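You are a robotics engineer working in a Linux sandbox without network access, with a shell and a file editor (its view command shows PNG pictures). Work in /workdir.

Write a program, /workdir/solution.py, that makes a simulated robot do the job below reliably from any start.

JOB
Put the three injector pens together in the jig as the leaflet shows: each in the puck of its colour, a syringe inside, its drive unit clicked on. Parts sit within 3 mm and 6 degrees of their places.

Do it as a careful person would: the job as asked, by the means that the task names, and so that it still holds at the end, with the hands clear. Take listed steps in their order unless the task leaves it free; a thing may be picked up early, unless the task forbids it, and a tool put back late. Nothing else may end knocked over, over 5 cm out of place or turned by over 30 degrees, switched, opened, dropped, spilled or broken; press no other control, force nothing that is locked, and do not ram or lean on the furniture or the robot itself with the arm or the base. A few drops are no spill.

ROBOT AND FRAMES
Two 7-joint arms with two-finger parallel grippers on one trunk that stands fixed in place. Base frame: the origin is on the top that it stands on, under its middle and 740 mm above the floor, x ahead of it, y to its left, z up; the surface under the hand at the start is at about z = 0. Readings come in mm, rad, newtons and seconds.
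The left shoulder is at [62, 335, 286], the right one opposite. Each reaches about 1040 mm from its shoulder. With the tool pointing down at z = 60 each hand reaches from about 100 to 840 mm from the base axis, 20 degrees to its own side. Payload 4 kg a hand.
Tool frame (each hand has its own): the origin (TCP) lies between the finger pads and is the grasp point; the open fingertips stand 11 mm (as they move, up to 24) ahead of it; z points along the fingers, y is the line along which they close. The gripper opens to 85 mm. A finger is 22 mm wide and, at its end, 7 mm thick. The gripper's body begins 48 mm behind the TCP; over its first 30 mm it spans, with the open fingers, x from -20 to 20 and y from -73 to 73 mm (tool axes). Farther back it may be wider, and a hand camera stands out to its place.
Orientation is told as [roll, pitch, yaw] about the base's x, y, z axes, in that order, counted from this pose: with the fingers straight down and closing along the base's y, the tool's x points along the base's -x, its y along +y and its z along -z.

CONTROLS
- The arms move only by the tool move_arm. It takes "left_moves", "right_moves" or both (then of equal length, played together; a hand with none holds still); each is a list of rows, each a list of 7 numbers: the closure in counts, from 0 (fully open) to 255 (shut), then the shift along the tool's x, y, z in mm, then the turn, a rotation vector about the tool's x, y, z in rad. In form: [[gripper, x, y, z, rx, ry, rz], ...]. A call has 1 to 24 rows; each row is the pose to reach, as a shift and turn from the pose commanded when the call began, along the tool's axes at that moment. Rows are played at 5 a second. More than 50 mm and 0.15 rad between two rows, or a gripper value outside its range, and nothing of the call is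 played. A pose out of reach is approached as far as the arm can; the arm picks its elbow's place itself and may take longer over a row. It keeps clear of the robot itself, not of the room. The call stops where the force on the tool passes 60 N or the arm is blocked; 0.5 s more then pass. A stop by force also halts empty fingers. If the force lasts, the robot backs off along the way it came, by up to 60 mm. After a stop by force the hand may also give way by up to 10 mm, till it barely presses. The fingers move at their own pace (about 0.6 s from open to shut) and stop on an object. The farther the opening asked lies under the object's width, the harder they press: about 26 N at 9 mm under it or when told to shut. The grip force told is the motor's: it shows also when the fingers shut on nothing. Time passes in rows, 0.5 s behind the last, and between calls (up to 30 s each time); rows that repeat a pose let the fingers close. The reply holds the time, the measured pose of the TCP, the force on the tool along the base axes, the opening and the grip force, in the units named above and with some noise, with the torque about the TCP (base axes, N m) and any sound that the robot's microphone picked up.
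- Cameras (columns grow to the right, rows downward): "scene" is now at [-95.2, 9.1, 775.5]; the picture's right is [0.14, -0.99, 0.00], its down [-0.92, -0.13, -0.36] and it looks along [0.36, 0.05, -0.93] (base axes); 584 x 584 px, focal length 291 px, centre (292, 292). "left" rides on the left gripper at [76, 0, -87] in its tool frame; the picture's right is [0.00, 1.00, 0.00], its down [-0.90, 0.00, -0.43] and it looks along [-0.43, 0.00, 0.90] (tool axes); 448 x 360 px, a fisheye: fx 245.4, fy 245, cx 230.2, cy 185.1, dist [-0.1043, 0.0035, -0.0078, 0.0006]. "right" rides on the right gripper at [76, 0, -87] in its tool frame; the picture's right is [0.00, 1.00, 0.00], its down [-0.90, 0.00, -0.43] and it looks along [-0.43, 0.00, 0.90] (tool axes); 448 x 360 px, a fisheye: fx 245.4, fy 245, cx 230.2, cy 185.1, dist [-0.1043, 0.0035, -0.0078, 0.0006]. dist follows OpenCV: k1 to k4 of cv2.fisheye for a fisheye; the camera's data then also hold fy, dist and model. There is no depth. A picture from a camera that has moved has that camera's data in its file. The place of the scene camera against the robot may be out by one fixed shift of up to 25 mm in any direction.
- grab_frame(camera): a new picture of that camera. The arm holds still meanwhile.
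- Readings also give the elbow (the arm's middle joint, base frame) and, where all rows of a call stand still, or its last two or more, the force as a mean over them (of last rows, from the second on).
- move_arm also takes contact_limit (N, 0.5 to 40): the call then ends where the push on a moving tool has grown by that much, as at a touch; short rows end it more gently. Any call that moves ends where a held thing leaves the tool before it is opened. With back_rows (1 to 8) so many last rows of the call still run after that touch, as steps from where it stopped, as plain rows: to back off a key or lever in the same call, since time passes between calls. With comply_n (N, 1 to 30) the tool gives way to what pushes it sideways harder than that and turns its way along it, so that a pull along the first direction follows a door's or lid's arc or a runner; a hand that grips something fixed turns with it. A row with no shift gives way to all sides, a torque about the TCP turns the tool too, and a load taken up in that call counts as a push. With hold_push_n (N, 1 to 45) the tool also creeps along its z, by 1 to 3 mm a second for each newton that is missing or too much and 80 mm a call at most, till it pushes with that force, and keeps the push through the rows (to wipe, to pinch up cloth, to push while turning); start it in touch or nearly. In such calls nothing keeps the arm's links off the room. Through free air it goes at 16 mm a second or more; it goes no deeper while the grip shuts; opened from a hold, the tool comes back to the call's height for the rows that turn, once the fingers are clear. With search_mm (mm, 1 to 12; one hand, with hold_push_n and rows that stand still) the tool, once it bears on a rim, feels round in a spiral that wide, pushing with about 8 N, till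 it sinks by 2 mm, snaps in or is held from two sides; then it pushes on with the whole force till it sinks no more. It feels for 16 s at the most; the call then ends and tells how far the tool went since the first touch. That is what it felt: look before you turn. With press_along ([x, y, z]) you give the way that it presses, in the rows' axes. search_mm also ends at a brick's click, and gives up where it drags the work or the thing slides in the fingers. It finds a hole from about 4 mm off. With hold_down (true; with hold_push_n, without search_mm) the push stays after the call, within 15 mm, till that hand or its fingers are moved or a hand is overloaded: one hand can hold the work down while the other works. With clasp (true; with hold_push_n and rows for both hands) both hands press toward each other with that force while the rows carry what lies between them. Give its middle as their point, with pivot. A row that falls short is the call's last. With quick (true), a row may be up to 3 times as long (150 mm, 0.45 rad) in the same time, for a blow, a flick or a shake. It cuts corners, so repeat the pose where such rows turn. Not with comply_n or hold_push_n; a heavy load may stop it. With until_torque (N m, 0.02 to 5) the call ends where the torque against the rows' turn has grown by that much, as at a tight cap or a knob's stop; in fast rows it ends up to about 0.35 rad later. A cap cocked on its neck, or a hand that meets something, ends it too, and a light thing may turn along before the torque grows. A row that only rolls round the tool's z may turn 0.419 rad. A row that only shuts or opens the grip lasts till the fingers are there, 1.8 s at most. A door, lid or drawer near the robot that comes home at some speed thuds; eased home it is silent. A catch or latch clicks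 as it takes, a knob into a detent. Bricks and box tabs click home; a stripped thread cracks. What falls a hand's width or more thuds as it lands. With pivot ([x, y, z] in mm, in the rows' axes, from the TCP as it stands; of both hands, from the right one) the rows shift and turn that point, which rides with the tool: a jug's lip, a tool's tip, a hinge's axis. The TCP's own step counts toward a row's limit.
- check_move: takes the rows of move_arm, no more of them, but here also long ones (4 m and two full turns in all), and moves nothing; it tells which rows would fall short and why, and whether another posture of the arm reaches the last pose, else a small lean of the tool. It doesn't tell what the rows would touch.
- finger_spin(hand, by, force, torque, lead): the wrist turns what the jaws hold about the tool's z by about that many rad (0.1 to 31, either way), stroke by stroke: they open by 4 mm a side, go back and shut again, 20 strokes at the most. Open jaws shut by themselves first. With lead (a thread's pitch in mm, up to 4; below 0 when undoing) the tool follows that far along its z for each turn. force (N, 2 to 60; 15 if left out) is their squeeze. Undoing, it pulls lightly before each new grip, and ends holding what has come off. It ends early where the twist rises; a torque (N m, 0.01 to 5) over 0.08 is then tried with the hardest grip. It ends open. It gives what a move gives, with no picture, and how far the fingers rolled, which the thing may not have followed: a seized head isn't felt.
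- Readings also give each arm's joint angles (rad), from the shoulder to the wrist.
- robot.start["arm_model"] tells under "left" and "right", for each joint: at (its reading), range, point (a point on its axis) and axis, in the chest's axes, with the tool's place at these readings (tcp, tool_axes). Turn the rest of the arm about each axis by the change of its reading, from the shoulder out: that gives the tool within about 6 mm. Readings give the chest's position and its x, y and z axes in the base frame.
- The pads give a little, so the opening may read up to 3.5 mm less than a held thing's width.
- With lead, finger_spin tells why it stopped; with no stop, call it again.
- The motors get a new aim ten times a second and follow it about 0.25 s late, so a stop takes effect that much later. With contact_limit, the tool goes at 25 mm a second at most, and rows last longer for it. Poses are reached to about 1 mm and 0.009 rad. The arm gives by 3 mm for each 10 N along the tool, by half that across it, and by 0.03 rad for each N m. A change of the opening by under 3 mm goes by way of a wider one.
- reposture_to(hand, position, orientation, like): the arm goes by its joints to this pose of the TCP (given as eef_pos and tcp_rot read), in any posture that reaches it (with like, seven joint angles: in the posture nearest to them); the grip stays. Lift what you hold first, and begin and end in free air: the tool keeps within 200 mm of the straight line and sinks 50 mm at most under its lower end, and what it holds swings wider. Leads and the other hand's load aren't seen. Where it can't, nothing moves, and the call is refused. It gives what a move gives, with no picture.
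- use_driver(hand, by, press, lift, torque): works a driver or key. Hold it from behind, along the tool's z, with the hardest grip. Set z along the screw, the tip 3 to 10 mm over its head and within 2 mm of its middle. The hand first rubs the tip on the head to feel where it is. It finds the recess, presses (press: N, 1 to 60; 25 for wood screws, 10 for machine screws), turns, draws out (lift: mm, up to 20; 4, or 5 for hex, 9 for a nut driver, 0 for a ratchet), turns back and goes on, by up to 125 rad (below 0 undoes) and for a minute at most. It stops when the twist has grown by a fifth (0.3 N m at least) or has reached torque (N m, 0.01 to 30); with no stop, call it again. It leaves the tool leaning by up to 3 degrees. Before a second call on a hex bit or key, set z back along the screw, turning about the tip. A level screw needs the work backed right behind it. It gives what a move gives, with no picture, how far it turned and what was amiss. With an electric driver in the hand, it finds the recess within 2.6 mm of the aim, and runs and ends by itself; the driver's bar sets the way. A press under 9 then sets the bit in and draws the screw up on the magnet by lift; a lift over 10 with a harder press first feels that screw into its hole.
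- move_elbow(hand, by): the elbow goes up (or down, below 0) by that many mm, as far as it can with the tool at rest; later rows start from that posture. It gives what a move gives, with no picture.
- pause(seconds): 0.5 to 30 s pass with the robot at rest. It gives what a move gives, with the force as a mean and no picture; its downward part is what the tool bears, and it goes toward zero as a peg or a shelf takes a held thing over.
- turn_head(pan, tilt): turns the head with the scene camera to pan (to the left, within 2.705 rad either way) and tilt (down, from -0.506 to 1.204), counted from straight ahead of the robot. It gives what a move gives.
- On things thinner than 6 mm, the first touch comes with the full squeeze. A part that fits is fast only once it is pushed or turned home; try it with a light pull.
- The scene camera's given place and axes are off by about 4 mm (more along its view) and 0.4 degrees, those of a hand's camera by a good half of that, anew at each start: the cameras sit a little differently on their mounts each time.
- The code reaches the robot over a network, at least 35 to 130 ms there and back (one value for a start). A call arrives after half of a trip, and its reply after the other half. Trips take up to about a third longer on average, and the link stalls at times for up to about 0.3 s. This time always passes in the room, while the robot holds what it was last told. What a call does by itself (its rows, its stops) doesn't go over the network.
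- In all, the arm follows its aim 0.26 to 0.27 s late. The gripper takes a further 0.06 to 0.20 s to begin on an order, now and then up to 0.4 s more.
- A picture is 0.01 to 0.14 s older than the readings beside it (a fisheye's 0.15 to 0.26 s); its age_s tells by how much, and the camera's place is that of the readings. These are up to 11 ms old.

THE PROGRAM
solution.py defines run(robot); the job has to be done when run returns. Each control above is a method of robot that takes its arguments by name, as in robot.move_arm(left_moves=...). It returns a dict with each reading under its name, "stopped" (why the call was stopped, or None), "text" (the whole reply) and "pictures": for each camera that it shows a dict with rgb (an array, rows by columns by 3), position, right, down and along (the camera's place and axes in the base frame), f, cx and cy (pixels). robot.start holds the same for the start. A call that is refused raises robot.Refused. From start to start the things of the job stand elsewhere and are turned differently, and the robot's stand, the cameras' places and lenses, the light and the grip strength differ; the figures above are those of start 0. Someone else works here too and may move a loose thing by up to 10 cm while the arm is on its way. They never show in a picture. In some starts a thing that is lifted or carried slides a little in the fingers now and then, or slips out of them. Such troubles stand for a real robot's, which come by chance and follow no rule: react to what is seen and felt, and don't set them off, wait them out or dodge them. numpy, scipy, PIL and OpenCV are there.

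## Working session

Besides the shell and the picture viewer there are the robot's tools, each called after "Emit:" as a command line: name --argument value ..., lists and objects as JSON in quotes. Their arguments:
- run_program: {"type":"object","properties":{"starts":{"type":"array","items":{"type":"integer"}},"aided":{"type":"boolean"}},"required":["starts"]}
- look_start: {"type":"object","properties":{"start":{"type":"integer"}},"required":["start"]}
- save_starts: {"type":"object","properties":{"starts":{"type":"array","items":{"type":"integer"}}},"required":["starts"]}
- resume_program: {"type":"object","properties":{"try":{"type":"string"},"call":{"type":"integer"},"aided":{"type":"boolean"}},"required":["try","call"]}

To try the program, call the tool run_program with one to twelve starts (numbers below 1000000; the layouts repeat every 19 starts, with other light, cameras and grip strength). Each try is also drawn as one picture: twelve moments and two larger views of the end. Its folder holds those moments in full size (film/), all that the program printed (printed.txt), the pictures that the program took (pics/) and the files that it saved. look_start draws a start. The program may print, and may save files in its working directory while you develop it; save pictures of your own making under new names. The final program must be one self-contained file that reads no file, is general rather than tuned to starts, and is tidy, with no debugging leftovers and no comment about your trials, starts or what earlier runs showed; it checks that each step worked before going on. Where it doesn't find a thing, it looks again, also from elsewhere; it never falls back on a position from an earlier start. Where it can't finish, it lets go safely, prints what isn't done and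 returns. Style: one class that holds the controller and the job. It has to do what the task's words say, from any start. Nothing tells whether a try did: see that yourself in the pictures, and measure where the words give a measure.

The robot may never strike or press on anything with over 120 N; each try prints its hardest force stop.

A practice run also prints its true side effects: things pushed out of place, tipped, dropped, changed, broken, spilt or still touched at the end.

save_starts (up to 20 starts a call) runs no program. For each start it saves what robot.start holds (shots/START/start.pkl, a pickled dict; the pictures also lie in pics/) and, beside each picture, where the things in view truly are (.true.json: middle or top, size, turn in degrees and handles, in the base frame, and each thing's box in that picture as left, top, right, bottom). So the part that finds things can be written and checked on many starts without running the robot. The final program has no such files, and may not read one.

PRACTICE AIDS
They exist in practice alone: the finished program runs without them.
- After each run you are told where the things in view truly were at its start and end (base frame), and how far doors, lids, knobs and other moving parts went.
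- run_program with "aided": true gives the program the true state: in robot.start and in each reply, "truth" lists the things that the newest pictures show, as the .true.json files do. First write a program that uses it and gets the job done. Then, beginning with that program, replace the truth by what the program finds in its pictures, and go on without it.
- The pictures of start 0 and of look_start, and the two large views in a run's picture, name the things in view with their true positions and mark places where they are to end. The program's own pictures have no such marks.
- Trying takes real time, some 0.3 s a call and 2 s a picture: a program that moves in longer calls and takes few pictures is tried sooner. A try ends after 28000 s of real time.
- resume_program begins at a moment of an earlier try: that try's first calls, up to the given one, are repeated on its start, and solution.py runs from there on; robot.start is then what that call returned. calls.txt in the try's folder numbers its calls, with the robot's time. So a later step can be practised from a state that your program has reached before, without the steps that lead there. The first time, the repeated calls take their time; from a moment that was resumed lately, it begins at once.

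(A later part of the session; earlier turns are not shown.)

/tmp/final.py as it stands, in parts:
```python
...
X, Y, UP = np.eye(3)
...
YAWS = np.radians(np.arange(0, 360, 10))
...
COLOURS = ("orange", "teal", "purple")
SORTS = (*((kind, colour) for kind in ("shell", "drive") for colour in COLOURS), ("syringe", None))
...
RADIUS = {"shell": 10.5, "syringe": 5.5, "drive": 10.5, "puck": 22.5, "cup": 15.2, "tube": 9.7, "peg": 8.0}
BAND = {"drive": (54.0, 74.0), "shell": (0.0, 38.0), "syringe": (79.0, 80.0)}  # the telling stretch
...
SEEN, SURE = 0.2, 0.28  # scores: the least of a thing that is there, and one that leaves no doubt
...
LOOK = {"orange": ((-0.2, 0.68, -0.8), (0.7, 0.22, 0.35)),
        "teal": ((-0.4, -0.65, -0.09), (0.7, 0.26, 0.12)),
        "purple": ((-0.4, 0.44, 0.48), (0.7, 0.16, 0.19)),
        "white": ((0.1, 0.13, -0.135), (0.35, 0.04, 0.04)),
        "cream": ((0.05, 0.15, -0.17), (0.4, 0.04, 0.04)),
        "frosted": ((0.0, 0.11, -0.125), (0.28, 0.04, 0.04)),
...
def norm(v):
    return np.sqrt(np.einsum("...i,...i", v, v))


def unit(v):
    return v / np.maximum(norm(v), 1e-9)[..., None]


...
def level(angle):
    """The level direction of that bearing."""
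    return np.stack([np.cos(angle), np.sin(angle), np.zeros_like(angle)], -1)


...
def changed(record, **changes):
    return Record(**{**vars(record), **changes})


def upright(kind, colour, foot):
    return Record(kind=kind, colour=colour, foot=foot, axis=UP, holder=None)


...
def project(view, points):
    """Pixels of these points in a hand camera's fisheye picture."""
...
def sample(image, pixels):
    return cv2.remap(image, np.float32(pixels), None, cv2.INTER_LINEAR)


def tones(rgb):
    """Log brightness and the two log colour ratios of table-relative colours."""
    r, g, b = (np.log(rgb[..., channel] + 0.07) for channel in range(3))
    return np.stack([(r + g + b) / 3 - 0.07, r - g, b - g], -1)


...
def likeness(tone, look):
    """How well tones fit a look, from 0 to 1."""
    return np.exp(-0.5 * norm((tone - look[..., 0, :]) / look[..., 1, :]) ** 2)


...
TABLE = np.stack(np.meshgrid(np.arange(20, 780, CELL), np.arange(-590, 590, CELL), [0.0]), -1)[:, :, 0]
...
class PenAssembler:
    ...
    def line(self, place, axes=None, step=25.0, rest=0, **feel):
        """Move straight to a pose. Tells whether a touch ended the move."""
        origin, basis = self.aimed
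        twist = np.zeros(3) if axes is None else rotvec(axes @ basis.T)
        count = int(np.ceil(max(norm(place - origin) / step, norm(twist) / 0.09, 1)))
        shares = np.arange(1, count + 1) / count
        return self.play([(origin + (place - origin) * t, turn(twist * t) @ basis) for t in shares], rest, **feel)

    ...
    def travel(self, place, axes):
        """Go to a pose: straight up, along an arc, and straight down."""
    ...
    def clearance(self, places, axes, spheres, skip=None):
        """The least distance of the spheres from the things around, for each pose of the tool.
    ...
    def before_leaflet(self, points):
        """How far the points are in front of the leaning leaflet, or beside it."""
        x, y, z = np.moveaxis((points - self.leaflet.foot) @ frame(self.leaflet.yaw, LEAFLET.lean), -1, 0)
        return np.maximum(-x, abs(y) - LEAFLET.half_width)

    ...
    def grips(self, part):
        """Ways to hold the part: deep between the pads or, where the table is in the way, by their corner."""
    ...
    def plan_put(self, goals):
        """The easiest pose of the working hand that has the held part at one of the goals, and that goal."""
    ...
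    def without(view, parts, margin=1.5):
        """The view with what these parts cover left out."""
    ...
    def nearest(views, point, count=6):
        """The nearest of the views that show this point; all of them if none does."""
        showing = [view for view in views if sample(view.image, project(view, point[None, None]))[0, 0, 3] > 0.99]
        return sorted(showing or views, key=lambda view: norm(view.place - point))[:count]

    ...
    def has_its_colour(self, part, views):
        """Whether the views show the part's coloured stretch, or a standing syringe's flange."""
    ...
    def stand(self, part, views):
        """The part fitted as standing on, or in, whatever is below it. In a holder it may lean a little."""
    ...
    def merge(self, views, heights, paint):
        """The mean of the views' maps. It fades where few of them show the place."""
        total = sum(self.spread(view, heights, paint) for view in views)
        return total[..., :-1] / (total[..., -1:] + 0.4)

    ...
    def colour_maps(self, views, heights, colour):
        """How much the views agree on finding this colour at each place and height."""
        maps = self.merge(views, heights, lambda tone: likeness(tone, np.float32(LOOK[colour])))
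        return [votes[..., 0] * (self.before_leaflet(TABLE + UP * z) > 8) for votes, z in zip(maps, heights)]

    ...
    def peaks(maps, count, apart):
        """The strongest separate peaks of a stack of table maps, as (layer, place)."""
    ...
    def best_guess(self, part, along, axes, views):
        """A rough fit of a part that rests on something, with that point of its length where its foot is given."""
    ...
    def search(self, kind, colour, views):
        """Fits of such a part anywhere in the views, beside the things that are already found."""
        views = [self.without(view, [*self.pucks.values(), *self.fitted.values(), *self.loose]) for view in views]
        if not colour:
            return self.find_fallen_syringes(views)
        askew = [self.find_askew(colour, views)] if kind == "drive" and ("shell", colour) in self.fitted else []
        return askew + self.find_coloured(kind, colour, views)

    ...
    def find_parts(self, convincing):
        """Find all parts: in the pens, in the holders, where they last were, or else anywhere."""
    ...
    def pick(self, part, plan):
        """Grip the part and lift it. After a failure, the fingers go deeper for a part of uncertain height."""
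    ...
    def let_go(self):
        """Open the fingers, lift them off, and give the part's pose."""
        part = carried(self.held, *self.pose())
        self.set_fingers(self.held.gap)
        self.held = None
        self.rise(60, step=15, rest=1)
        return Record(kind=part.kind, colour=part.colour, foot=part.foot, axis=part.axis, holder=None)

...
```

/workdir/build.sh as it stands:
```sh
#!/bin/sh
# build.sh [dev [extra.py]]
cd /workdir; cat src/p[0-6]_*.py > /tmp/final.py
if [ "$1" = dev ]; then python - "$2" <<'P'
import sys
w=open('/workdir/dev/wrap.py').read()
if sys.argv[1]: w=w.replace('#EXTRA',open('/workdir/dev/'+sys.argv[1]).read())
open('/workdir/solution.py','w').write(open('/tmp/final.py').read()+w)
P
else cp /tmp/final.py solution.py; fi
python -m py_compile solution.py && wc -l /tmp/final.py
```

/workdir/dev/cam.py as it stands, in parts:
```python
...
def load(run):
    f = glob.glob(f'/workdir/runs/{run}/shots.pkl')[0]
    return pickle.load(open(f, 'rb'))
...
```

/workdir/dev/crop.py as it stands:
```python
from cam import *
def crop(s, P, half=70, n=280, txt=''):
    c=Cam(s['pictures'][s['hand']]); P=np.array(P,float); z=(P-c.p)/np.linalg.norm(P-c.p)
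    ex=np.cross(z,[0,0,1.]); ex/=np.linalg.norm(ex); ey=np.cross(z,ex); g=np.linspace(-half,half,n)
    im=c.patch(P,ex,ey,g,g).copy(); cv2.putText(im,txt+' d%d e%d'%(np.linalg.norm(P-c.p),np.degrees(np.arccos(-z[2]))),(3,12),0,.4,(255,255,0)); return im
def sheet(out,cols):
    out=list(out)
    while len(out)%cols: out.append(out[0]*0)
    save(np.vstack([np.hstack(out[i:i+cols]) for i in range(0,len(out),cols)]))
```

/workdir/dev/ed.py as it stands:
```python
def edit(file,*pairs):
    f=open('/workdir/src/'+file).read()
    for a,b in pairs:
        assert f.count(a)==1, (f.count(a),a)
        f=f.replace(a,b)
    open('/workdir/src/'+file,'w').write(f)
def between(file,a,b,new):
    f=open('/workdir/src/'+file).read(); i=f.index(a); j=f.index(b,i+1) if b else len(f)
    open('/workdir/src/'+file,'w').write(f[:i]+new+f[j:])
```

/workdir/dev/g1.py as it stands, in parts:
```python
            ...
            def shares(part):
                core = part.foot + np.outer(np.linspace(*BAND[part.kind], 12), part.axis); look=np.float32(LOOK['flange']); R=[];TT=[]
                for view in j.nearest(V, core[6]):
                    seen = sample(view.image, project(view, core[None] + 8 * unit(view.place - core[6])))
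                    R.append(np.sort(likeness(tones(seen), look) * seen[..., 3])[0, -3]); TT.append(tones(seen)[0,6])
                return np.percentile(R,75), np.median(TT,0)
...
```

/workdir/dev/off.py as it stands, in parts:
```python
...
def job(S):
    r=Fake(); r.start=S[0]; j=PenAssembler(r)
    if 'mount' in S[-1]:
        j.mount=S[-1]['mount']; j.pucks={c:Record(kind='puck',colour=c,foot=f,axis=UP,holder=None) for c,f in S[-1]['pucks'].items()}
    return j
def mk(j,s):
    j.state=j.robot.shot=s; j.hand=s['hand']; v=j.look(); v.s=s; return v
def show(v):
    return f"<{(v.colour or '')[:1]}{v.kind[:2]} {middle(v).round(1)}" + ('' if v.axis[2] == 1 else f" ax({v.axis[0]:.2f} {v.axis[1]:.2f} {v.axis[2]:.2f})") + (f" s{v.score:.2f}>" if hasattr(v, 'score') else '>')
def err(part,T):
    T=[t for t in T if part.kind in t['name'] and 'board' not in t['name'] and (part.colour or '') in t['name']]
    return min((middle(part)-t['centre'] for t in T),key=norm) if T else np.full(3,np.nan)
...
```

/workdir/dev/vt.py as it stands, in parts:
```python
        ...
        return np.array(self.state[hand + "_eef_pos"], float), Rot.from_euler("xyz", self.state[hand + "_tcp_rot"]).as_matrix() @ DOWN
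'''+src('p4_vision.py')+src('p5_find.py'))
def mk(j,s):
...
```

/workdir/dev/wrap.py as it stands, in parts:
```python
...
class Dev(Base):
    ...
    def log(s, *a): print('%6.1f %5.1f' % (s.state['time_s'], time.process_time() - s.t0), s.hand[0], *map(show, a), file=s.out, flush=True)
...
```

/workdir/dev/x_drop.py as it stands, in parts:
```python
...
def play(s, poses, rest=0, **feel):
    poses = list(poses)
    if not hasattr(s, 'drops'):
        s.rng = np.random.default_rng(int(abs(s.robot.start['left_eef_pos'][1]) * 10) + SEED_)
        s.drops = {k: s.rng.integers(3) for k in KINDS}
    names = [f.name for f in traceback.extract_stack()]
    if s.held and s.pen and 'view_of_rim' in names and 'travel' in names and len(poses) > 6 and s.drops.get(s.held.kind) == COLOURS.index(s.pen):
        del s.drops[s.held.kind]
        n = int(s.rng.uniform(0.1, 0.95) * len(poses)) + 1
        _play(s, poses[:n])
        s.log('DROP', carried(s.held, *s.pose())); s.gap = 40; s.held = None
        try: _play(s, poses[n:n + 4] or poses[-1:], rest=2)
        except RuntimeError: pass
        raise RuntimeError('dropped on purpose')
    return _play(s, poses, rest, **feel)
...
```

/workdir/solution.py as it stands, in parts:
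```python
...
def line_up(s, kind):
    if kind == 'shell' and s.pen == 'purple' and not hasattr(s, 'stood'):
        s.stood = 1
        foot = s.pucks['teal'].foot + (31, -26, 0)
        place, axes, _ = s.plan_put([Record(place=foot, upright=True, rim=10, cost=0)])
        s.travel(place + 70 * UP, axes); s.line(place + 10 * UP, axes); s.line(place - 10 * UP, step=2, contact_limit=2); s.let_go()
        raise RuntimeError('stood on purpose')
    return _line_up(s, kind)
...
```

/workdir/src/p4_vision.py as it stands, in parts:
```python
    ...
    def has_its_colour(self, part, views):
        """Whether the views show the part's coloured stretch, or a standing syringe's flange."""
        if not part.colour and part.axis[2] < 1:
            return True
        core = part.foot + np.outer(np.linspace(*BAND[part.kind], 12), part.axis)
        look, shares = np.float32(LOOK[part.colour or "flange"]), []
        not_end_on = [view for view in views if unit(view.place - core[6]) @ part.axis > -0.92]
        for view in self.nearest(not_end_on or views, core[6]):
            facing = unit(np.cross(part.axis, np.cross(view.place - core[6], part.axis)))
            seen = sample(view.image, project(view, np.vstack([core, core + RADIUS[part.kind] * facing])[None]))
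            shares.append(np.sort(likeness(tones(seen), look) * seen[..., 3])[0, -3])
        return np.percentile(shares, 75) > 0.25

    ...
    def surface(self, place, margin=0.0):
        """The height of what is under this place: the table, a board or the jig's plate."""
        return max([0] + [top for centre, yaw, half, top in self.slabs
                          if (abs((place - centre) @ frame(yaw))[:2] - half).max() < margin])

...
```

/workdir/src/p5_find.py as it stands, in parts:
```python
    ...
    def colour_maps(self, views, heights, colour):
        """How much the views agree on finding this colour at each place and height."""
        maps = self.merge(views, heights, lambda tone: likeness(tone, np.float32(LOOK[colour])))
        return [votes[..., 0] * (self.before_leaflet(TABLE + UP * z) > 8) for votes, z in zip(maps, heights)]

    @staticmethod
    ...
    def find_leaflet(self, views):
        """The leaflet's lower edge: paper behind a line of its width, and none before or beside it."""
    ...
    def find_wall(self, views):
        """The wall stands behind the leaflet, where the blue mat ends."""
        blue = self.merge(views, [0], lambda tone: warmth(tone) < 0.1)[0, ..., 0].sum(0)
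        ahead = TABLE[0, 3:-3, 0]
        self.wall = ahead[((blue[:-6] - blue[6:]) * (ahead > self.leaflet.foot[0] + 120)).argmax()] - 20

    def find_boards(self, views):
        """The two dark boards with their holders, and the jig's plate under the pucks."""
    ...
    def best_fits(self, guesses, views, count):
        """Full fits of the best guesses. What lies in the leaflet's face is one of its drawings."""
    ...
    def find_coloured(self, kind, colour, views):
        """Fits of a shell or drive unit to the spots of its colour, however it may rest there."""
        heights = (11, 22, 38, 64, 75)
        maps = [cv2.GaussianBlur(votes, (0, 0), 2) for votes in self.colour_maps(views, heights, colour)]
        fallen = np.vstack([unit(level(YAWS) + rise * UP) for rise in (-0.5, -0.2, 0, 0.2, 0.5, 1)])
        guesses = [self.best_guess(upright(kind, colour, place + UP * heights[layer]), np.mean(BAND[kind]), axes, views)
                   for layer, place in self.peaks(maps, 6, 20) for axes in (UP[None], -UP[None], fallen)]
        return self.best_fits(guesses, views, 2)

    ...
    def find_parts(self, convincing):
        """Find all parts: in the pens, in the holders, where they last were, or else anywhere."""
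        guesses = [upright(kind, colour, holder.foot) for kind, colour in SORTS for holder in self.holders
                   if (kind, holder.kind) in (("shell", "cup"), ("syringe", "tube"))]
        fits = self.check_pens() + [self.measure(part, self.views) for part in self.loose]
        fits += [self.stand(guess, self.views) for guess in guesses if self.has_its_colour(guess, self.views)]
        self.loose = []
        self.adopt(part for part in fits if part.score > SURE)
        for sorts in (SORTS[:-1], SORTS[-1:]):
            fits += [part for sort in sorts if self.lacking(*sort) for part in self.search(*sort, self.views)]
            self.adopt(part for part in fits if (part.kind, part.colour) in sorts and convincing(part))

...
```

```bash
cd /workdir/dev; cat > k3.py <<'E'
from off import *
S=pickle.load(open('../runs/036_start247/shots.pkl','rb'))[2:]; st=pickle.load(open('../runs/038_start247/state.pkl','rb'))
j=job(S)
for k,v in st.items():
    if k!='mount': setattr(j,k,v)
V=j.views=[mk(j,s) for s in S]
T=[t for s in S for t in s.get('truth',[]) if t['name']=='purple pen shell']; print(len(T),T[:1])
W=[j.without(v,[*j.pucks.values(),*j.fitted.values(),*j.loose]) for v in V]
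heights=(11,22,38,64,75); maps=[cv2.GaussianBlur(v,(0,0),2) for v in j.colour_maps(W,heights,'purple')]
fallen = np.vstack([unit(level(YAWS) + rise * UP) for rise in (-0.5, -0.2, 0, 0.2, 0.5, 1)])
for l,p in j.peaks(maps,10,20):
    i=norm(TABLE-p).argmin(); print(heights[l],p,'%.2f'%maps[l].ravel()[i],*[show(j.best_guess(upright('shell','purple',p+UP*heights[l]),19,a,W)) for a in (UP[None],-UP[None],fallen)])
print([(show(p),j.has_its_colour(p,V)) for p in j.search('shell','purple',V)])
sheet([crop(v.s,(515,-247,10),90,200) for v in j.nearest(W,np.array([515.,-247,10]),12)],6)
E
python k3.py
```

```text
20 [{'name': 'purple pen shell', 'centre': [515.0, -247.0, 10.0], 'size': [21.0, 21.0, 90.0], 'yaw': 92.0, 'tilt': 91, 'foot_top_z': [-4.0, 24.0]}]
11 [ 480.  -247.5    0. ] 0.53 <psh [ 489.5 -245.    39. ] s0.15> <psh [ 485.3 -245.9   14.7] ax(0.00 0.00 -1.00) s0.15> <psh [ 514.1 -245.6    7.1] ax(0.98 0.00 -0.20) s0.26>
11 [ 500. -250.    0.] 0.39 <psh [ 510.6 -245.8   34. ] s0.17> <psh [ 493.9 -246.5   37.1] ax(0.00 0.00 -1.00) s0.10> <psh [ 515.6 -245.5    5.4] ax(0.98 0.17 0.00) s0.26>
75 [ 450.  -167.5    0. ] 0.25 <psh [ 445.9 -162.9   52.2] s0.10> <psh [ 458.7 -172.7   50. ] ax(0.00 0.00 -1.00) s0.15> <psh [ 464.  -180.1   52.1] ax(0.69 -0.57 -0.45) s0.17>
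22 [ 462.5 -237.5    0. ] 0.24 <psh [ 478.9 -247.6   60.8] s0.15> <psh [ 475.8 -240.8   41.7] ax(0.00 0.00 -1.00) s0.10> <psh [ 472.3 -213.9   26.4] ax(0.16 0.88 -0.45) s0.15>
64 [755. 230.   0.] 0.20 <psh [754.4 219.2  50.3] s0.04> <psh [745.4 229.1  38.3] ax(0.00 0.00 -1.00) s0.09> <psh [735.1 218.1  49.8] ax(-0.77 -0.45 -0.45) s0.08>
75 [737.5 220.    0. ] 0.20 <psh [732.2 207.7  52.4] s0.08> <psh [736.8 215.3  42.3] ax(0.00 0.00 -1.00) s0.09> <psh [710.5 190.8  47.9] ax(-0.57 -0.69 -0.45) s0.10>
64 [445. -35.   0.] 0.18 <psh [434.4 -39.2  52.4] s0.12> <psh [449.8 -34.3  40.8] ax(0.00 0.00 -1.00) s0.16> <psh [454.  -23.   41.3] ax(0.31 0.84 -0.45) s0.21>
64 [772.5 240.    0. ] 0.17 <psh [785.1 233.9  75.4] s0.08> <psh [767.4 238.3  23. ] ax(0.00 0.00 -1.00) s0.09> <psh [790.6 225.   42.1] ax(0.69 -0.57 -0.45) s0.10>
75 [ 452.5 -255.     0. ] 0.12 <psh [ 479.6 -246.6   61.6] s0.14> <psh [ 472.3 -238.    52.3] ax(0.00 0.00 -1.00) s0.10> <psh [ 511.6 -243.6   12.5] ax(0.98 0.17 0.00) s0.22>
64 [ 437.5 -207.5    0. ] 0.12 <psh [ 457.5 -204.6   59. ] s0.14> <psh [ 443.3 -211.7   53.7] ax(0.00 0.00 -1.00) s0.13> <psh [ 447.4 -200.3   47.4] ax(0.35 0.61 0.71) s0.14>
[('<psh [ 514.1 -245.6   10.5] ax(1.00 0.06 0.00) s0.30>', np.True_), ('<psh [ 514.1 -245.5   10.5] ax(1.00 0.06 0.00) s0.30>', np.True_)]
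```

View /tmp/a.png

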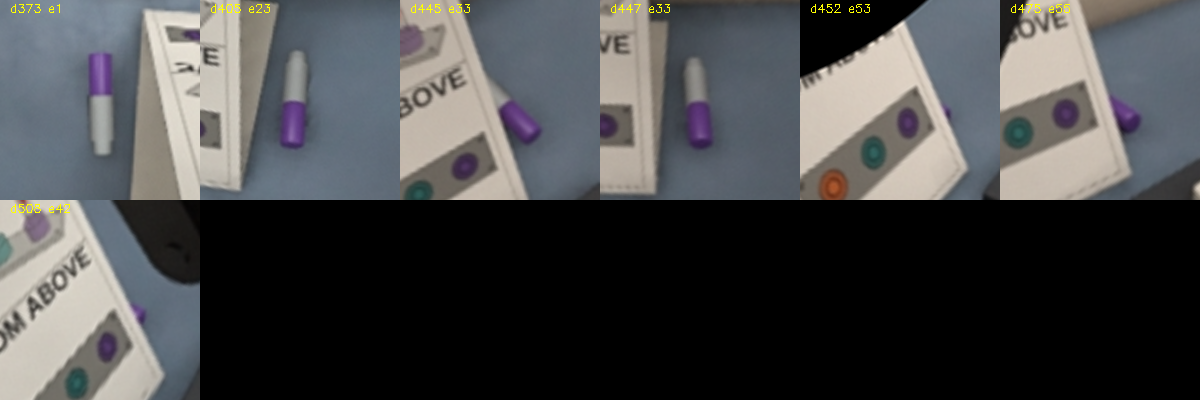

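```bash
cd /workdir/dev; cp -r ../src src_v10; python - <<'E'
from ed import *
edit('p4_vision.py',
('''        """Whether the views show the part's coloured stretch, or a standing syringe's flange."""
''','''        """Whether the views show the part's coloured stretch, or a standing syringe's flange.

        That of a standing shell is seen at a grazing angle, where its colour is half washed out.
        """
'''),
('''        look, shares = np.float32(LOOK[part.colour or "flange"]), []
''','''        looks, shares = [np.float32(LOOK[part.colour or "flange"])], []
        if part.kind == "shell" and part.axis[2] > 0.95:
            looks.append((looks[0] + LOOK["frosted"]) / 2)
'''),
('''            shares.append(np.sort(likeness(tones(seen), look) * seen[..., 3])[0, -3])
''','''            shares.append(max(np.sort(likeness(tones(seen), look) * seen[..., 3])[0, -3] for look in looks))
'''))
edit('p5_find.py',
('''        return [votes[..., 0] * (self.before_leaflet(TABLE + UP * z) > 8) for votes, z in zip(maps, heights)]
''','''        maps = maps[..., 0] * (TABLE[..., 0] < self.wall + 20)
        return [votes * (self.before_leaflet(TABLE + UP * z) > 8) for votes, z in zip(maps, heights)]
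'''),
('self.peaks(maps, 6, 20)','self.peaks(maps, 8, 20)'),
('''        """Find all parts: in the pens, in the holders, where they last were, or else anywhere."""
''','''        """Find all parts: in the pens, in the holders, where they last were, or else anywhere.

        Coloured parts are sought twice, since a shell and a drive unit of one colour vie for the same fits.
        """
'''),
('for sorts in (SORTS[:-1], SORTS[-1:]):','for sorts in (SORTS[:-1], SORTS[:-1], SORTS[-1:]):'))
E
cat > k4.py <<'E'
# colour test margins for shells in cups, on recorded first surveys
from off import *
np.set_printoptions(precision=2)
def share(j,part,views,pale):
    core = part.foot + np.outer(np.linspace(*BAND[part.kind], 12), part.axis)
    look=np.float32(LOOK[part.colour]); look=(look+LOOK['frosted'])/2 if pale else look; sh=[]
    for view in j.nearest(views, core[6]):
        facing = unit(np.cross(part.axis, np.cross(view.place - core[6], part.axis)))
        seen = sample(view.image, project(view, np.vstack([core, core + RADIUS[part.kind] * facing])[None]))
        sh.append(np.sort(likeness(tones(seen), look) * seen[..., 3])[0, -3])
    return np.percentile(sh,75)
if __name__=='__main__':
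  for f in sorted(glob.glob('../runs/02[57]*/shots.pkl')+glob.glob('../runs/033*/shots.pkl')):
    S=pickle.load(open(f,'rb')); j=job(S); V=[mk(j,s) for s in S[:20]]; T={t['name']:t for s in S[:20] for t in s.get('truth',[])}
    if not T: continue
    o=f[8:20]
    for c in COLOURS:
        foot=np.array(T[c+' pen shell']['centre'])-45*UP
        o+=f" | {c[0]} full {share(j,upright('shell',c,foot),V,0):.2f} pale {share(j,upright('shell',c,foot),V,1):.2f} wrong {max(share(j,upright('shell',d,foot),V,1) for d in COLOURS if d!=c):.2f}"
    print(o)
E
python k4.py
cat > x_stand.py <<'E'
_room = Dev.make_room
def make_room(s):
    _room(s)
    if not hasattr(s, 'stood'):
        s.stood = 1; rng = np.random.default_rng(int(abs(s.robot.start['left_eef_pos'][1]) * 10) + 1)
        for part in [p for p in s.loose if p.kind == 'shell']:
            for _ in range(60):
                c = s.pucks['teal'].foot
                if rng.random() < 0.4: foot = c + (rng.choice([-1, 1]) * rng.uniform(0, 29), rng.choice([-1, 1]) * rng.uniform(25, 60), 0)
                else: foot = c + (rng.uniform(-150, 130), rng.uniform(-170, 380), 0)
                if s.surface(foot, 13) != s.surface(foot, -10): continue
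                foot[2] = s.surface(foot)
                if s.clearance(foot[None], np.eye(3)[None], np.array([[0, 0, z, 10.5] for z in (15, 40, 80)]), part)[0] < 3.5: continue
                if min(norm((foot - h.foot)[:2]) for h in s.holders) < 30: continue
                goals = [Record(place=foot, upright=True, rim=foot[2], cost=0)]
                plan = s.plan(part, s.grips(part), goals, 25)
                if plan: break
            s.pick(part, plan); place, axes, _ = s.plan_put(goals)
            s.travel(place + 70 * UP, axes); s.line(place + 10 * UP, axes); s.line(place - 10 * UP, step=2, contact_limit=2); s.let_go()
            s.log('STOOD', part.colour, foot); s.loose.append(changed(upright('shell', part.colour, foot), settled=True))
        s.loose = [p for p in s.loose if p.kind != 'shell']
        raise RuntimeError('stood on purpose')
    s.keep = s.shots[-len(s.views):]
    pickle.dump({k: getattr(s, k) for k in ('leaflet', 'wall', 'slabs', 'holders', 'pucks', 'loose', 'fitted', 'pen', 'mount')}, open('state.pkl', 'wb'))
Dev.make_room = make_room
class Stop(Exception): pass
_fetch = Dev.fetch
def fetch(s, kind):
    if kind != 'shell': raise Stop()
    return _fetch(s, kind)
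Dev.fetch = fetch
_persist = Dev.persist
def persist(s, step, *a, tries=6): return _persist(s, step, *a, tries=min(tries, 2))
Dev.persist = persist
_assemble = Dev.assemble
def assemble(s):
    try: _assemble(s)
    except Stop: pass
    s.shots = s.keep
Dev.assemble = assemble
E
cd ..; ./build.sh dev x_stand.py
```

```text
025_start114 | o full 0.82 pale 0.59 wrong 0.01 | t full 0.89 pale 0.56 wrong 0.08 | p full 0.90 pale 0.86 wrong 0.05
025_start115 | o full 0.75 pale 0.55 wrong 0.01 | t full 0.82 pale 0.52 wrong 0.06 | p full 0.81 pale 0.71 wrong 0.06
025_start116 | o full 0.73 pale 0.55 wrong 0.01 | t full 0.66 pale 0.52 wrong 0.05 | p full 0.93 pale 0.47 wrong 0.06
025_start118 | o full 0.76 pale 0.48 wrong 0.01 | t full 0.75 pale 0.49 wrong 0.07 | p full 0.90 pale 0.48 wrong 0.07
025_start119 | o full 0.78 pale 0.48 wrong 0.01 | t full 0.87 pale 0.56 wrong 0.07 | p full 0.87 pale 0.70 wrong 0.06
025_start120 | o full 0.85 pale 0.59 wrong 0.01 | t full 0.92 pale 0.50 wrong 0.06 | p full 0.96 pale 0.53 wrong 0.05
025_start122 | o full 0.76 pale 0.69 wrong 0.01 | t full 0.88 pale 0.60 wrong 0.06 | p full 0.83 pale 0.93 wrong 0.05
025_start124 | o full 0.75 pale 0.51 wrong 0.01 | t full 0.80 pale 0.45 wrong 0.06 | p full 0.84 pale 0.45 wrong 0.05
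025_start125 | o full 0.81 pale 0.56 wrong 0.01 | t full 0.87 pale 0.60 wrong 0.05 | p full 0.88 pale 0.64 wrong 0.05
027_start152 | o full 0.86 pale 0.54 wrong 0.01 | t full 0.92 pale 0.55 wrong 0.06 | p full 0.88 pale 0.75 wrong 0.05
027_start153 | o full 0.68 pale 0.52 wrong 0.01 | t full 0.74 pale 0.50 wrong 0.06 | p full 0.80 pale 0.63 wrong 0.08
027_start154 | o full 0.78 pale 0.47 wrong 0.01 | t full 0.65 pale 0.52 wrong 0.04 | p full 0.92 pale 0.40 wrong 0.05
027_start158 | o full 0.86 pale 0.54 wrong 0.01 | t full 0.89 pale 0.59 wrong 0.07 | p full 0.94 pale 0.71 wrong 0.05
033_start222 | o full 0.82 pale 0.53 wrong 0.01 | t full 0.75 pale 0.52 wrong 0.06 | p full 0.90 pale 0.56 wrong 0.06
033_start224 | o full 0.94 pale 0.51 wrong 0.01 | t full 0.90 pale 0.66 wrong 0.05 | p full 0.91 pale 0.89 wrong 0.05
033_start226 | o full 0.77 pale 0.59 wrong 0.01 | t full 0.72 pale 0.62 wrong 0.05 | p full 0.94 pale 0.60 wrong 0.07
033_start233 | o full 0.90 pale 0.62 wrong 0.01 | t full 0.94 pale 0.49 wrong 0.07 | p full 0.95 pale 0.53 wrong 0.05
1626 /tmp/final.py
```

Emit:
run_program --starts '[247,250,251,252,253,254]' --aided true

```text
start 247: the program ran to its end; ended at 421 s after 218 calls; force stops 0; side effects: none; picture: runs/039_start247/film.png
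truly, at the start (base frame, mm): orange pen shell middle [286.0, 232.0, 57.0], turned 111.0 degrees; filled pen syringe middle [326.0, 322.0, 52.0], turned 111.0 degrees; teal pen shell middle [221.0, 206.0, 57.0], turned 111.0 degrees; filled pen syringe middle [261.0, 297.0, 52.0], turned 111.0 degrees; purple pen shell middle [351.0, 257.0, 57.0], turned 111.0 degrees; filled pen syringe middle [196.0, 272.0, 52.0], turned 111.0 degrees; orange drive unit middle [151.0, -21.0, 37.0], turned 106.0 degrees; teal drive unit middle [251.0, -147.0, 37.0], turned 139.0 degrees; purple drive unit middle [302.0, -97.0, 47.0], turned 151.0 degrees; leaflet middle [530.0, -4.0, 133.0], turned -92.0 degrees; drive unit board middle [300.0, -230.0, 12.0], turned -90.0 degrees; shell board middle [274.0, 264.0, 24.0], turned -69.0 degrees; test vial middle [370.0, 803.0, 39.0], turned 90.0 degrees; test vial middle [305.0, 803.0, 39.0], turned 90.0 degrees; test vial middle [240.0, 803.0, 39.0], turned 90.0 degrees; test vial middle [370.0, 865.0, 39.0], turned 90.0 degrees
truly, at the end (base frame, mm): orange pen shell middle [270.0, 85.0, 55.0], turned 21.0 degrees; filled pen syringe middle [326.0, 322.0, 52.0], turned 111.0 degrees; teal pen shell middle [269.0, 0.0, 55.0], turned 48.0 degrees; filled pen syringe middle [261.0, 297.0, 52.0], turned 111.0 degrees; purple pen shell middle [270.0, -85.0, 55.0], turned 20.0 degrees; filled pen syringe middle [195.0, 272.0, 52.0], turned 111.0 degrees; orange drive unit middle [151.0, -21.0, 37.0], turned 106.0 degrees; teal drive unit middle [251.0, -147.0, 37.0], turned 139.0 degrees; purple drive unit middle [386.0, 35.0, 37.0], turned 162.0 degrees; drive unit board middle [300.0, -230.0, 12.0], turned -90.0 degrees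; leaflet middle [530.0, -4.0, 133.0], turned -92.0 degrees; spacer sleeve middle [260.0, -795.0, 35.0], turned 90.0 degrees; shell board middle [273.0, 264.0, 24.0], turned -69.0 degrees; spacer sleeve middle [205.0, -795.0, 35.0], turned 90.0 degrees; spacer sleeve middle [260.0, -855.0, 35.0], turned 90.0 degrees; spacer sleeve middle [205.0, -855.0, 35.0], turned 90.0 degrees
Mishap: stood on purpose

start 250: the program ran to its end; ended at 485 s after 258 calls; force stops 0; side effects: none; picture: runs/039_start250/film.png
truly, at the start (base frame, mm): orange pen shell middle [299.0, 253.0, 57.0], turned 81.0 degrees; filled pen syringe middle [379.0, 311.0, 52.0], turned 81.0 degrees; teal pen shell middle [230.0, 263.0, 57.0], turned 81.0 degrees; filled pen syringe middle [310.0, 322.0, 52.0], turned 81.0 degrees; purple pen shell middle [368.0, 242.0, 57.0], turned 81.0 degrees; filled pen syringe middle [241.0, 333.0, 52.0], turned 81.0 degrees; orange drive unit middle [417.0, -321.0, 10.0], turned -159.0 degrees; teal drive unit middle [337.0, 55.0, 47.0], turned 22.0 degrees; purple drive unit middle [242.0, 84.0, 37.0], turned -74.0 degrees; leaflet middle [580.0, -35.0, 133.0], turned -90.0 degrees; shell board middle [305.0, 287.0, 24.0], turned -99.0 degrees; drive unit board middle [309.0, -237.0, 12.0], turned -93.0 degrees
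truly, at the end (base frame, mm): orange pen shell middle [320.0, 85.0, 55.0], turned 50.0 degrees; teal pen shell middle [320.0, 0.0, 55.0], turned 72.0 degrees; purple pen shell middle [320.0, -85.0, 55.0], turned 43.0 degrees; orange drive unit middle [430.0, 140.0, 37.0], turned 157.0 degrees; teal drive unit middle [429.0, -39.0, 37.0], turned 2.0 degrees; purple drive unit middle [242.0, 84.0, 37.0], turned -74.0 degrees; drive unit board middle [309.0, -237.0, 12.0], turned -93.0 degrees; leaflet middle [580.0, -35.0, 133.0], turned -90.0 degrees; spacer sleeve middle [310.0, -795.0, 35.0], turned 90.0 degrees; spacer sleeve middle [255.0, -795.0, 35.0], turned 90.0 degrees; spacer sleeve middle [310.0, -855.0, 35.0], turned 90.0 degrees; spacer sleeve middle [255.0, -855.0, 35.0], turned 90.0 degrees; shell board middle [305.0, 287.0, 24.0], turned -99.0 degrees; spacer board middle [200.0, -825.0, 16.0], turned -90.0 degrees
Mishap: stood on purpose

start 251: the program ran to its end; ended at 477 s after 240 calls; force stops 0; side effects: none; picture: runs/039_start251/film.png
truly, at the start (base frame, mm): orange pen shell middle [260.0, 183.0, 57.0], turned 117.0 degrees; filled pen syringe middle [290.0, 277.0, 52.0], turned 117.0 degrees; teal pen shell middle [198.0, 151.0, 57.0], turned 117.0 degrees; filled pen syringe middle [228.0, 245.0, 52.0], turned 117.0 degrees; purple pen shell middle [322.0, 215.0, 57.0], turned 117.0 degrees; filled pen syringe middle [166.0, 213.0, 52.0], turned 117.0 degrees; orange drive unit middle [308.0, -49.0, 47.0], turned -44.0 degrees; teal drive unit middle [239.0, 26.0, 37.0], turned 97.0 degrees; purple drive unit middle [271.0, -239.0, 49.0], turned -125.0 degrees; leaflet middle [485.0, 138.0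, 133.0], turned -90.0 degrees; shell board middle [244.0, 214.0, 24.0], turned -63.0 degrees; drive unit board middle [238.0, -254.0, 12.0], turned -119.0 degrees
truly, at the end (base frame, mm): orange pen shell middle [320.0, 85.0, 55.0], turned 14.0 degrees; teal pen shell middle [320.0, 0.0, 55.0], turned 105.0 degrees; purple pen shell middle [320.0, -85.0, 55.0], turned 88.0 degrees; filled pen syringe middle [166.0, 212.0, 52.0], turned 118.0 degrees; orange drive unit middle [190.0, -68.0, 37.0], turned -64.0 degrees; teal drive unit middle [239.0, 26.0, 37.0], turned 97.0 degrees; purple drive unit middle [271.0, -239.0, 49.0], turned -125.0 degrees; drive unit board middle [238.0, -254.0, 12.0], turned -119.0 degrees; leaflet middle [485.0, 138.0, 133.0], turned -90.0 degrees; shell board middle [244.0, 213.0, 24.0], turned -62.0 degrees; test vial middle [420.0, 803.0, 39.0], turned 90.0 degrees; test vial middle [420.0, 865.0, 39.0], turned 90.0 degrees; test vial middle [290.0, 865.0, 39.0], turned 90.0 degrees
Mishap: stood on purpose

start 252: the program ran to its end; ended at 384 s after 190 calls; force stops 0; side effects: none; picture: runs/039_start252/film.png
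truly, at the start (base frame, mm): orange pen shell middle [237.0, 208.0, 57.0], turned 97.0 degrees; filled pen syringe middle [299.0, 285.0, 52.0], turned 97.0 degrees; teal pen shell middle [168.0, 200.0, 57.0], turned 97.0 degrees; filled pen syringe middle [229.0, 277.0, 52.0], turned 97.0 degrees; purple pen shell middle [307.0, 216.0, 57.0], turned 97.0 degrees; filled pen syringe middle [159.0, 269.0, 52.0], turned 97.0 degrees; orange drive unit middle [303.0, -180.0, 49.0], turned -132.0 degrees; teal drive unit middle [307.0, -96.0, 37.0], turned -50.0 degrees; purple drive unit middle [350.0, -4.0, 37.0], turned -180.0 degrees; leaflet middle [484.0, 0.0, 133.0], turned -90.0 degrees; drive unit board middle [219.0, -196.0, 12.0], turned -90.0 degrees; shell board middle [233.0, 243.0, 24.0], turned -83.0 degrees
truly, at the end (base frame, mm): orange pen shell middle [220.0, 85.0, 55.0], turned 172.0 degrees; filled pen syringe middle [298.0, 285.0, 52.0], turned 97.0 degrees; teal pen shell middle [220.0, 1.0, 55.0], turned 66.0 degrees; filled pen syringe middle [229.0, 277.0, 52.0], turned 97.0 degrees; purple pen shell middle [220.0, -85.0, 55.0], turned 81.0 degrees; filled pen syringe middle [159.0, 268.0, 52.0], turned 97.0 degrees; orange drive unit middle [303.0, -180.0, 49.0], turned -132.0 degrees; teal drive unit middle [307.0, -96.0, 37.0], turned -50.0 degrees; purple drive unit middle [350.0, -4.0, 37.0], turned -180.0 degrees; drive unit board middle [219.0, -196.0, 12.0], turned -90.0 degrees; leaflet middle [484.0, 0.0, 133.0], turned -90.0 degrees; shell board middle [233.0, 242.0, 24.0], turned -83.0 degrees; test vial middle [255.0, 803.0, 39.0], turned 90.0 degrees; test vial middle [320.0, 865.0, 39.0], turned 90.0 degrees; test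 vial middle [190.0, 803.0, 39.0], turned 90.0 degrees; test vial middle [255.0, 865.0, 39.0], turned 90.0 degrees
Mishap: stood on purpose

start 253: the program ran to its end; ended at 346 s after 189 calls; force stops 0; side effects: none; picture: runs/039_start253/film.png
truly, at the start (base frame, mm): orange pen shell middle [280.0, 252.0, 57.0], turned 86.0 degrees; filled pen syringe middle [355.0, 317.0, 52.0], turned 86.0 degrees; teal pen shell middle [210.0, 258.0, 57.0], turned 86.0 degrees; filled pen syringe middle [285.0, 322.0, 52.0], turned 86.0 degrees; purple pen shell middle [349.0, 247.0, 57.0], turned 86.0 degrees; filled pen syringe middle [215.0, 328.0, 52.0], turned 86.0 degrees; orange drive unit middle [293.0, -251.0, 49.0], turned -131.0 degrees; teal drive unit middle [351.0, -248.0, 37.0], turned 115.0 degrees; purple drive unit middle [344.0, 16.0, 37.0], turned 130.0 degrees; leaflet middle [519.0, 100.0, 133.0], turned -86.0 degrees; shell board middle [282.0, 287.0, 24.0], turned -94.0 degrees; drive unit board middle [208.0, -220.0, 12.0], turned -103.0 degrees
truly, at the end (base frame, mm): orange pen shell middle [270.0, 135.0, 55.0], turned 96.0 degrees; filled pen syringe middle [355.0, 317.0, 52.0], turned 86.0 degrees; teal pen shell middle [270.0, 51.0, 55.0], turned 66.0 degrees; filled pen syringe middle [285.0, 322.0, 52.0], turned 86.0 degrees; purple pen shell middle [270.0, -35.0, 55.0], turned 76.0 degrees; filled pen syringe middle [215.0, 328.0, 52.0], turned 86.0 degrees; orange drive unit middle [293.0, -251.0, 49.0], turned -131.0 degrees; teal drive unit middle [351.0, -248.0, 37.0], turned 115.0 degrees; purple drive unit middle [344.0, 16.0, 37.0], turned 130.0 degrees; drive unit board middle [208.0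, -220.0, 12.0], turned -103.0 degrees; leaflet middle [519.0, 100.0, 133.0], turned -86.0 degrees; shell board middle [282.0, 287.0, 24.0], turned -94.0 degrees; test vial middle [370.0, 853.0, 39.0], turned 90.0 degrees; test vial middle [305.0, 853.0, 39.0], turned 90.0 degrees; test vial middle [240.0, 853.0, 39.0], turned 90.0 degrees; test vial middle [305.0, 915.0, 39.0], turned 90.0 degrees
Mishap: stood on purpose

start 254: the program ran to its end; ended at 479 s after 247 calls; force stops 0; side effects: none; picture: runs/039_start254/film.png
truly, at the start (base frame, mm): orange pen shell middle [284.0, 234.0, 57.0], turned 112.0 degrees; filled pen syringe middle [322.0, 326.0, 52.0], turned 112.0 degrees; teal pen shell middle [219.0, 208.0, 57.0], turned 112.0 degrees; filled pen syringe middle [257.0, 299.0, 52.0], turned 112.0 degrees; purple pen shell middle [348.0, 261.0, 57.0], turned 112.0 degrees; filled pen syringe middle [192.0, 272.0, 52.0], turned 112.0 degrees; orange drive unit middle [426.0, -234.0, 49.0], turned 175.0 degrees; teal drive unit middle [497.0, 150.0, 37.0], turned 24.0 degrees; purple drive unit middle [317.0, -114.0, 16.0], turned -152.0 degrees; drive unit board middle [376.0, -196.0, 12.0], turned -96.0 degrees; shell board middle [270.0, 267.0, 24.0], turned -68.0 degrees; leaflet middle [626.0, 64.0, 133.0], turned -90.0 degrees
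truly, at the end (base frame, mm): orange pen shell middle [370.0, 136.0, 55.0], turned 90.0 degrees; teal pen shell middle [370.0, 50.0, 55.0], turned 97.0 degrees; filled pen syringe middle [257.0, 300.0, 52.0], turned 113.0 degrees; purple pen shell middle [370.0, -34.0, 55.0], turned 62.0 degrees; orange drive unit middle [426.0, -234.0, 49.0], turned 175.0 degrees; teal drive unit middle [497.0, 150.0, 37.0], turned 24.0 degrees; purple drive unit middle [175.0, -71.0, 37.0], turned -148.0 degrees; drive unit board middle [376.0, -196.0, 12.0], turned -96.0 degrees; leaflet middle [626.0, 64.0, 133.0], turned -90.0 degrees; spacer sleeve middle [360.0, -745.0, 35.0], turned 90.0 degrees; spacer sleeve middle [305.0, -745.0, 35.0], turned 90.0 degrees; spacer sleeve middle [360.0, -805.0, 35.0], turned 90.0 degrees; shell board middle [270.0, 267.0, 24.0], turned -67.0 degrees; spacer sleeve middle [305.0, -805.0, 35.0], turned 90.0 degrees; spacer board middle [250.0, -775.0, 16.0], turned -90.0 degrees
Mishap: stood on purpose
```

```bash
cd /workdir/dev; cat > k5.py <<'E'
from k4 import *
for d in sorted(glob.glob('../runs/03[89]_*')):
    S=pickle.load(open(d+'/shots.pkl','rb')); st=pickle.load(open(d+'/state.pkl','rb')); j=job(S)
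    for k,v in st.items(): setattr(j,k,v)
    V=j.views=[mk(j,s) for s in S]; T={t['name']:t for s in S for t in s.get('truth',[])}
    j.loose=[p for p in j.loose if p.kind!='shell']; W=[j.without(v,[*j.pucks.values(),*j.fitted.values(),*j.loose]) for v in V]
    for c in COLOURS:
        if ('shell',c) in j.fitted: continue
        p=j.stand(upright('shell',c,np.array(T[c+' pen shell']['centre'])-45*UP),V)
        heights=(11,22,38,64,75); maps=[cv2.GaussianBlur(v,(0,0),2) for v in j.colour_maps(W,heights,c)]
        P=j.peaks(maps,20,20); rank=next((i for i,(l,q) in enumerate(P) if norm((q-p.foot)[:2])<10),None)
        val=None if rank is None else maps[P[rank][0]].ravel()[norm(TABLE-P[rank][1]).argmin()]
        print(d[8:],len(V),show(p),f'full {share(j,p,V,0):.2f} pale {share(j,p,V,1):.2f} rank',rank,val and round(float(val),2))
    j.find_parts(lambda p:p.score>SEEN); print('   found',sum(p.kind=='shell' for p in j.loose)+len(j.fitted))
E
python k5.py
```

```text
038_start247 20 <psh [301.  -26.2  55. ] s0.33> full 0.19 pale 0.47 rank 2 0.11
   found 3
039_start247 10 <osh [341.1 351.6  57. ] s0.29> full 0.40 pale 0.48 rank 2 0.18
039_start247 10 <tsh [250.6  44.1  55. ] s0.34> full 0.30 pale 0.53 rank 2 0.11
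039_start247 10 <psh [328.3   1.5  45. ] s0.31> full 0.33 pale 0.57 rank 2 0.12
   found 3
039_start250 20 <osh [296.  -52.4  55. ] s0.32> full 0.52 pale 0.58 rank 3 0.15
039_start250 20 <tsh [295.2  29.2  55. ] s0.34> full 0.34 pale 0.81 rank 3 0.12
039_start250 20 <psh [426.1  40.1  45. ] s0.34> full 0.86 pale 0.50 rank 0 0.29
   found 3
039_start251 20 <osh [243.4 145.1  57. ] s0.40> full 0.81 pale 0.54 rank 0 0.42
039_start251 20 <tsh [297.9  31.9  55. ] s0.33> full 0.15 pale 0.60 rank 8 0.06
039_start251 20 <psh [217.1 305.9  45. ] s0.29> full 0.74 pale 0.41 rank 0 0.34
   found 3
039_start252 10 <osh [75.9 65.5 45. ] s0.31> full 0.59 pale 0.59 rank 0 0.25
039_start252 10 <tsh [241.4  27.9  55. ] s0.33> full 0.35 pale 0.58 rank 2 0.13
039_start252 10 <psh [319.4  77.6  45. ] s0.31> full 0.92 pale 0.57 rank 0 0.28
   found 3
039_start253 10 <osh [198.2  14.1  45. ] s0.34> full 0.31 pale 0.44 rank 4 0.16
039_start253 10 <tsh [295.7  83.5  55. ] s0.34> full 0.54 pale 0.58 rank 2 0.16
039_start253 10 <psh [162.5 156.9  45. ] s0.35> full 0.46 pale 0.63 rank 2 0.22
   found 3
039_start254 20 <osh [390.   19.4  55. ] s0.31> full 0.39 pale 0.55 rank 2 0.14
039_start254 20 <tsh [467.5 266.1  45. ] s0.31> full 0.76 pale 0.51 rank 0 0.51
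039_start254 20 <psh [425.  -23.1  45. ] s0.34> full 0.57 pale 0.52 rank 1 0.2
   found 3
```

```bash
cd /workdir/dev; cat > k6.py <<'E'
from k4 import *
for d in sorted(glob.glob('../runs/03[89]_*')):
    S=pickle.load(open(d+'/shots.pkl','rb')); st=pickle.load(open(d+'/state.pkl','rb')); j=job(S)
    for k,v in st.items(): setattr(j,k,v)
    V=j.views=[mk(j,s) for s in S]; T={t['name']:t for s in S for t in s.get('truth',[])}
    j.loose=[p for p in j.loose if p.kind!='shell']; W=[j.without(v,[*j.pucks.values(),*j.fitted.values(),*j.loose]) for v in V]
    for c in COLOURS:
        if ('shell',c) in j.fitted: continue
        foot=np.array(T[c+' pen shell']['centre'])-45*UP; o=d[8:]+' '+c[0]
        full=np.float32(LOOK[c]); pale=(full+LOOK['frosted'])/2
        for name,paint,heights in (('full',lambda t:likeness(t,full),(11,22,38,64,75)),('max',lambda t:np.maximum(likeness(t,full),likeness(t,pale)),(11,22,38,64,75)),('pale',lambda t:likeness(t,pale),(22,)),('full22',lambda t:likeness(t,full),(22,))):
            M=j.merge(W,heights,paint)[...,0]*(TABLE[...,0]<j.wall+20)
            maps=[cv2.GaussianBlur(v*(j.before_leaflet(TABLE+UP*z)>8),(0,0),2) for v,z in zip(M,heights)]
            P=j.peaks(maps,30,20); rank=next((i for i,(l,q) in enumerate(P) if norm((q-foot)[:2])<10),None)
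            val=None if rank is None else maps[P[rank][0]].ravel()[norm(TABLE-P[rank][1]).argmin()]
            o+=f' | {name} {rank} {val or 0:.2f} (8th {maps[P[7][0]].ravel()[norm(TABLE-P[7][1]).argmin()]:.2f})'
        print(o)
E
python k6.py
```

```text
038_start247 p | full 2 0.11 (8th 0.04) | max 2 0.21 (8th 0.08) | pale 0 0.13 (8th 0.03) | full22 0 0.11 (8th 0.00)
039_start247 o | full 2 0.18 (8th 0.05) | max 3 0.27 (8th 0.12) | pale 0 0.16 (8th 0.08) | full22 0 0.18 (8th 0.01)
039_start247 t | full 2 0.11 (8th 0.04) | max 2 0.22 (8th 0.14) | pale 0 0.21 (8th 0.11) | full22 0 0.11 (8th 0.04)
039_start247 p | full 2 0.12 (8th 0.06) | max 2 0.27 (8th 0.08) | pale 0 0.20 (8th 0.02) | full22 0 0.09 (8th 0.00)
039_start250 o | full 3 0.15 (8th 0.05) | max 2 0.28 (8th 0.11) | pale 0 0.23 (8th 0.07) | full22 0 0.15 (8th 0.01)
039_start250 t | full 3 0.12 (8th 0.06) | max 3 0.22 (8th 0.14) | pale 0 0.19 (8th 0.12) | full22 0 0.11 (8th 0.04)
039_start250 p | full 0 0.29 (8th 0.05) | max 0 0.41 (8th 0.10) | pale 0 0.21 (8th 0.02) | full22 0 0.23 (8th 0.00)
039_start251 o | full 0 0.42 (8th 0.13) | max 0 0.50 (8th 0.18) | pale None 0.00 (8th 0.08) | full22 0 0.42 (8th 0.04)
039_start251 t | full 8 0.06 (8th 0.07) | max 3 0.17 (8th 0.13) | pale 0 0.15 (8th 0.11) | full22 1 0.08 (8th 0.03)
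039_start251 p | full 0 0.34 (8th 0.13) | max 0 0.41 (8th 0.15) | pale None 0.00 (8th 0.05) | full22 0 0.34 (8th 0.01)
039_start252 o | full 0 0.25 (8th 0.05) | max 0 0.37 (8th 0.11) | pale 0 0.27 (8th 0.06) | full22 0 0.25 (8th 0.01)
039_start252 t | full 2 0.13 (8th 0.06) | max 1 0.26 (8th 0.16) | pale 1 0.22 (8th 0.13) | full22 0 0.13 (8th 0.04)
039_start252 p | full 0 0.28 (8th 0.06) | max 0 0.40 (8th 0.12) | pale 0 0.20 (8th 0.02) | full22 0 0.23 (8th 0.00)
039_start253 o | full 4 0.16 (8th 0.07) | max 3 0.31 (8th 0.15) | pale 0 0.25 (8th 0.07) | full22 0 0.16 (8th 0.01)
039_start253 t | full 2 0.16 (8th 0.05) | max 2 0.27 (8th 0.12) | pale 0 0.19 (8th 0.10) | full22 0 0.16 (8th 0.03)
039_start253 p | full 2 0.22 (8th 0.08) | max 1 0.36 (8th 0.15) | pale 0 0.21 (8th 0.04) | full22 0 0.22 (8th 0.01)
039_start254 o | full 2 0.14 (8th 0.05) | max 2 0.30 (8th 0.12) | pale 0 0.24 (8th 0.07) | full22 0 0.14 (8th 0.01)
039_start254 t | full 0 0.51 (8th 0.13) | max 0 0.56 (8th 0.17) | pale 0 0.28 (8th 0.11) | full22 0 0.49 (8th 0.04)
039_start254 p | full 1 0.20 (8th 0.04) | max 1 0.33 (8th 0.11) | pale 0 0.21 (8th 0.02) | full22 0 0.15 (8th 0.00)
```

```bash
cd /workdir/dev; python - <<'E'
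from ed import *
between('p5_find.py','        heights = (11, 22, 38, 64, 75)','        return self.best_fits(guesses, views, 2)',
'''        fallen = np.vstack([unit(level(YAWS) + rise * UP) for rise in (-0.5, -0.2, 0, 0.2, 0.5, 1)])
        spots = []
        for heights in ((11, 22, 38), (64, 75)):
            maps = [cv2.GaussianBlur(votes, (0, 0), 2) for votes in self.colour_maps(views, heights, colour)]
            spots += [place + UP * heights[layer] for layer, place in self.peaks(maps, 6, 20)]
        guesses = [self.best_guess(upright(kind, colour, spot), np.mean(BAND[kind]), axes, views)
                   for spot in spots for axes in (UP[None], -UP[None], fallen)]
''')
E
cat > k7.py <<'E'
# whole finder on every recorded survey that is left, against the truth
from off import *
F=sorted(glob.glob('../runs/02[57]*/shots.pkl')+glob.glob('../runs/03[3689]*/shots.pkl'))
for f in F[int(sys.argv[1])::2]:
    S=pickle.load(open(f,'rb')); j=job(S); S=S[2:22] if '036' in f else S[:20]
    V=j.views=[mk(j,s) for s in S]; j.find_leaflet(V); j.find_wall(V); V=j.views=[mk(j,s) for s in S]; j.find_boards(V)
    T=[t for s in S for t in s.get('truth',[])]; t=time.time(); j.find_parts(lambda p:p.score>SEEN/2)
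    E=[norm(err(p,T)) for p in j.loose]
    print(f[8:20],len(j.fitted)+len(j.loose),'max err %.1f min score %.2f %.0fs'%(max(E),min(p.score for p in j.loose),time.time()-t),*[show(p) for p,e in zip(j.loose,E) if e>4],flush=True)
E
(python k7.py 0 & python k7.py 1; wait) | sort
```

```text
Traceback (most recent call last):
  File "/workdir/dev/k7.py", line 4, in <module>
    for f in F[int(sys.argv[1])::2]:
                   ^^^
NameError: name 'sys' is not defined. Did you forget to import 'sys'?
Traceback (most recent call last):
  File "/workdir/dev/k7.py", line 4, in <module>
    for f in F[int(sys.argv[1])::2]:
                   ^^^
NameError: name 'sys' is not defined. Did you forget to import 'sys'?
```

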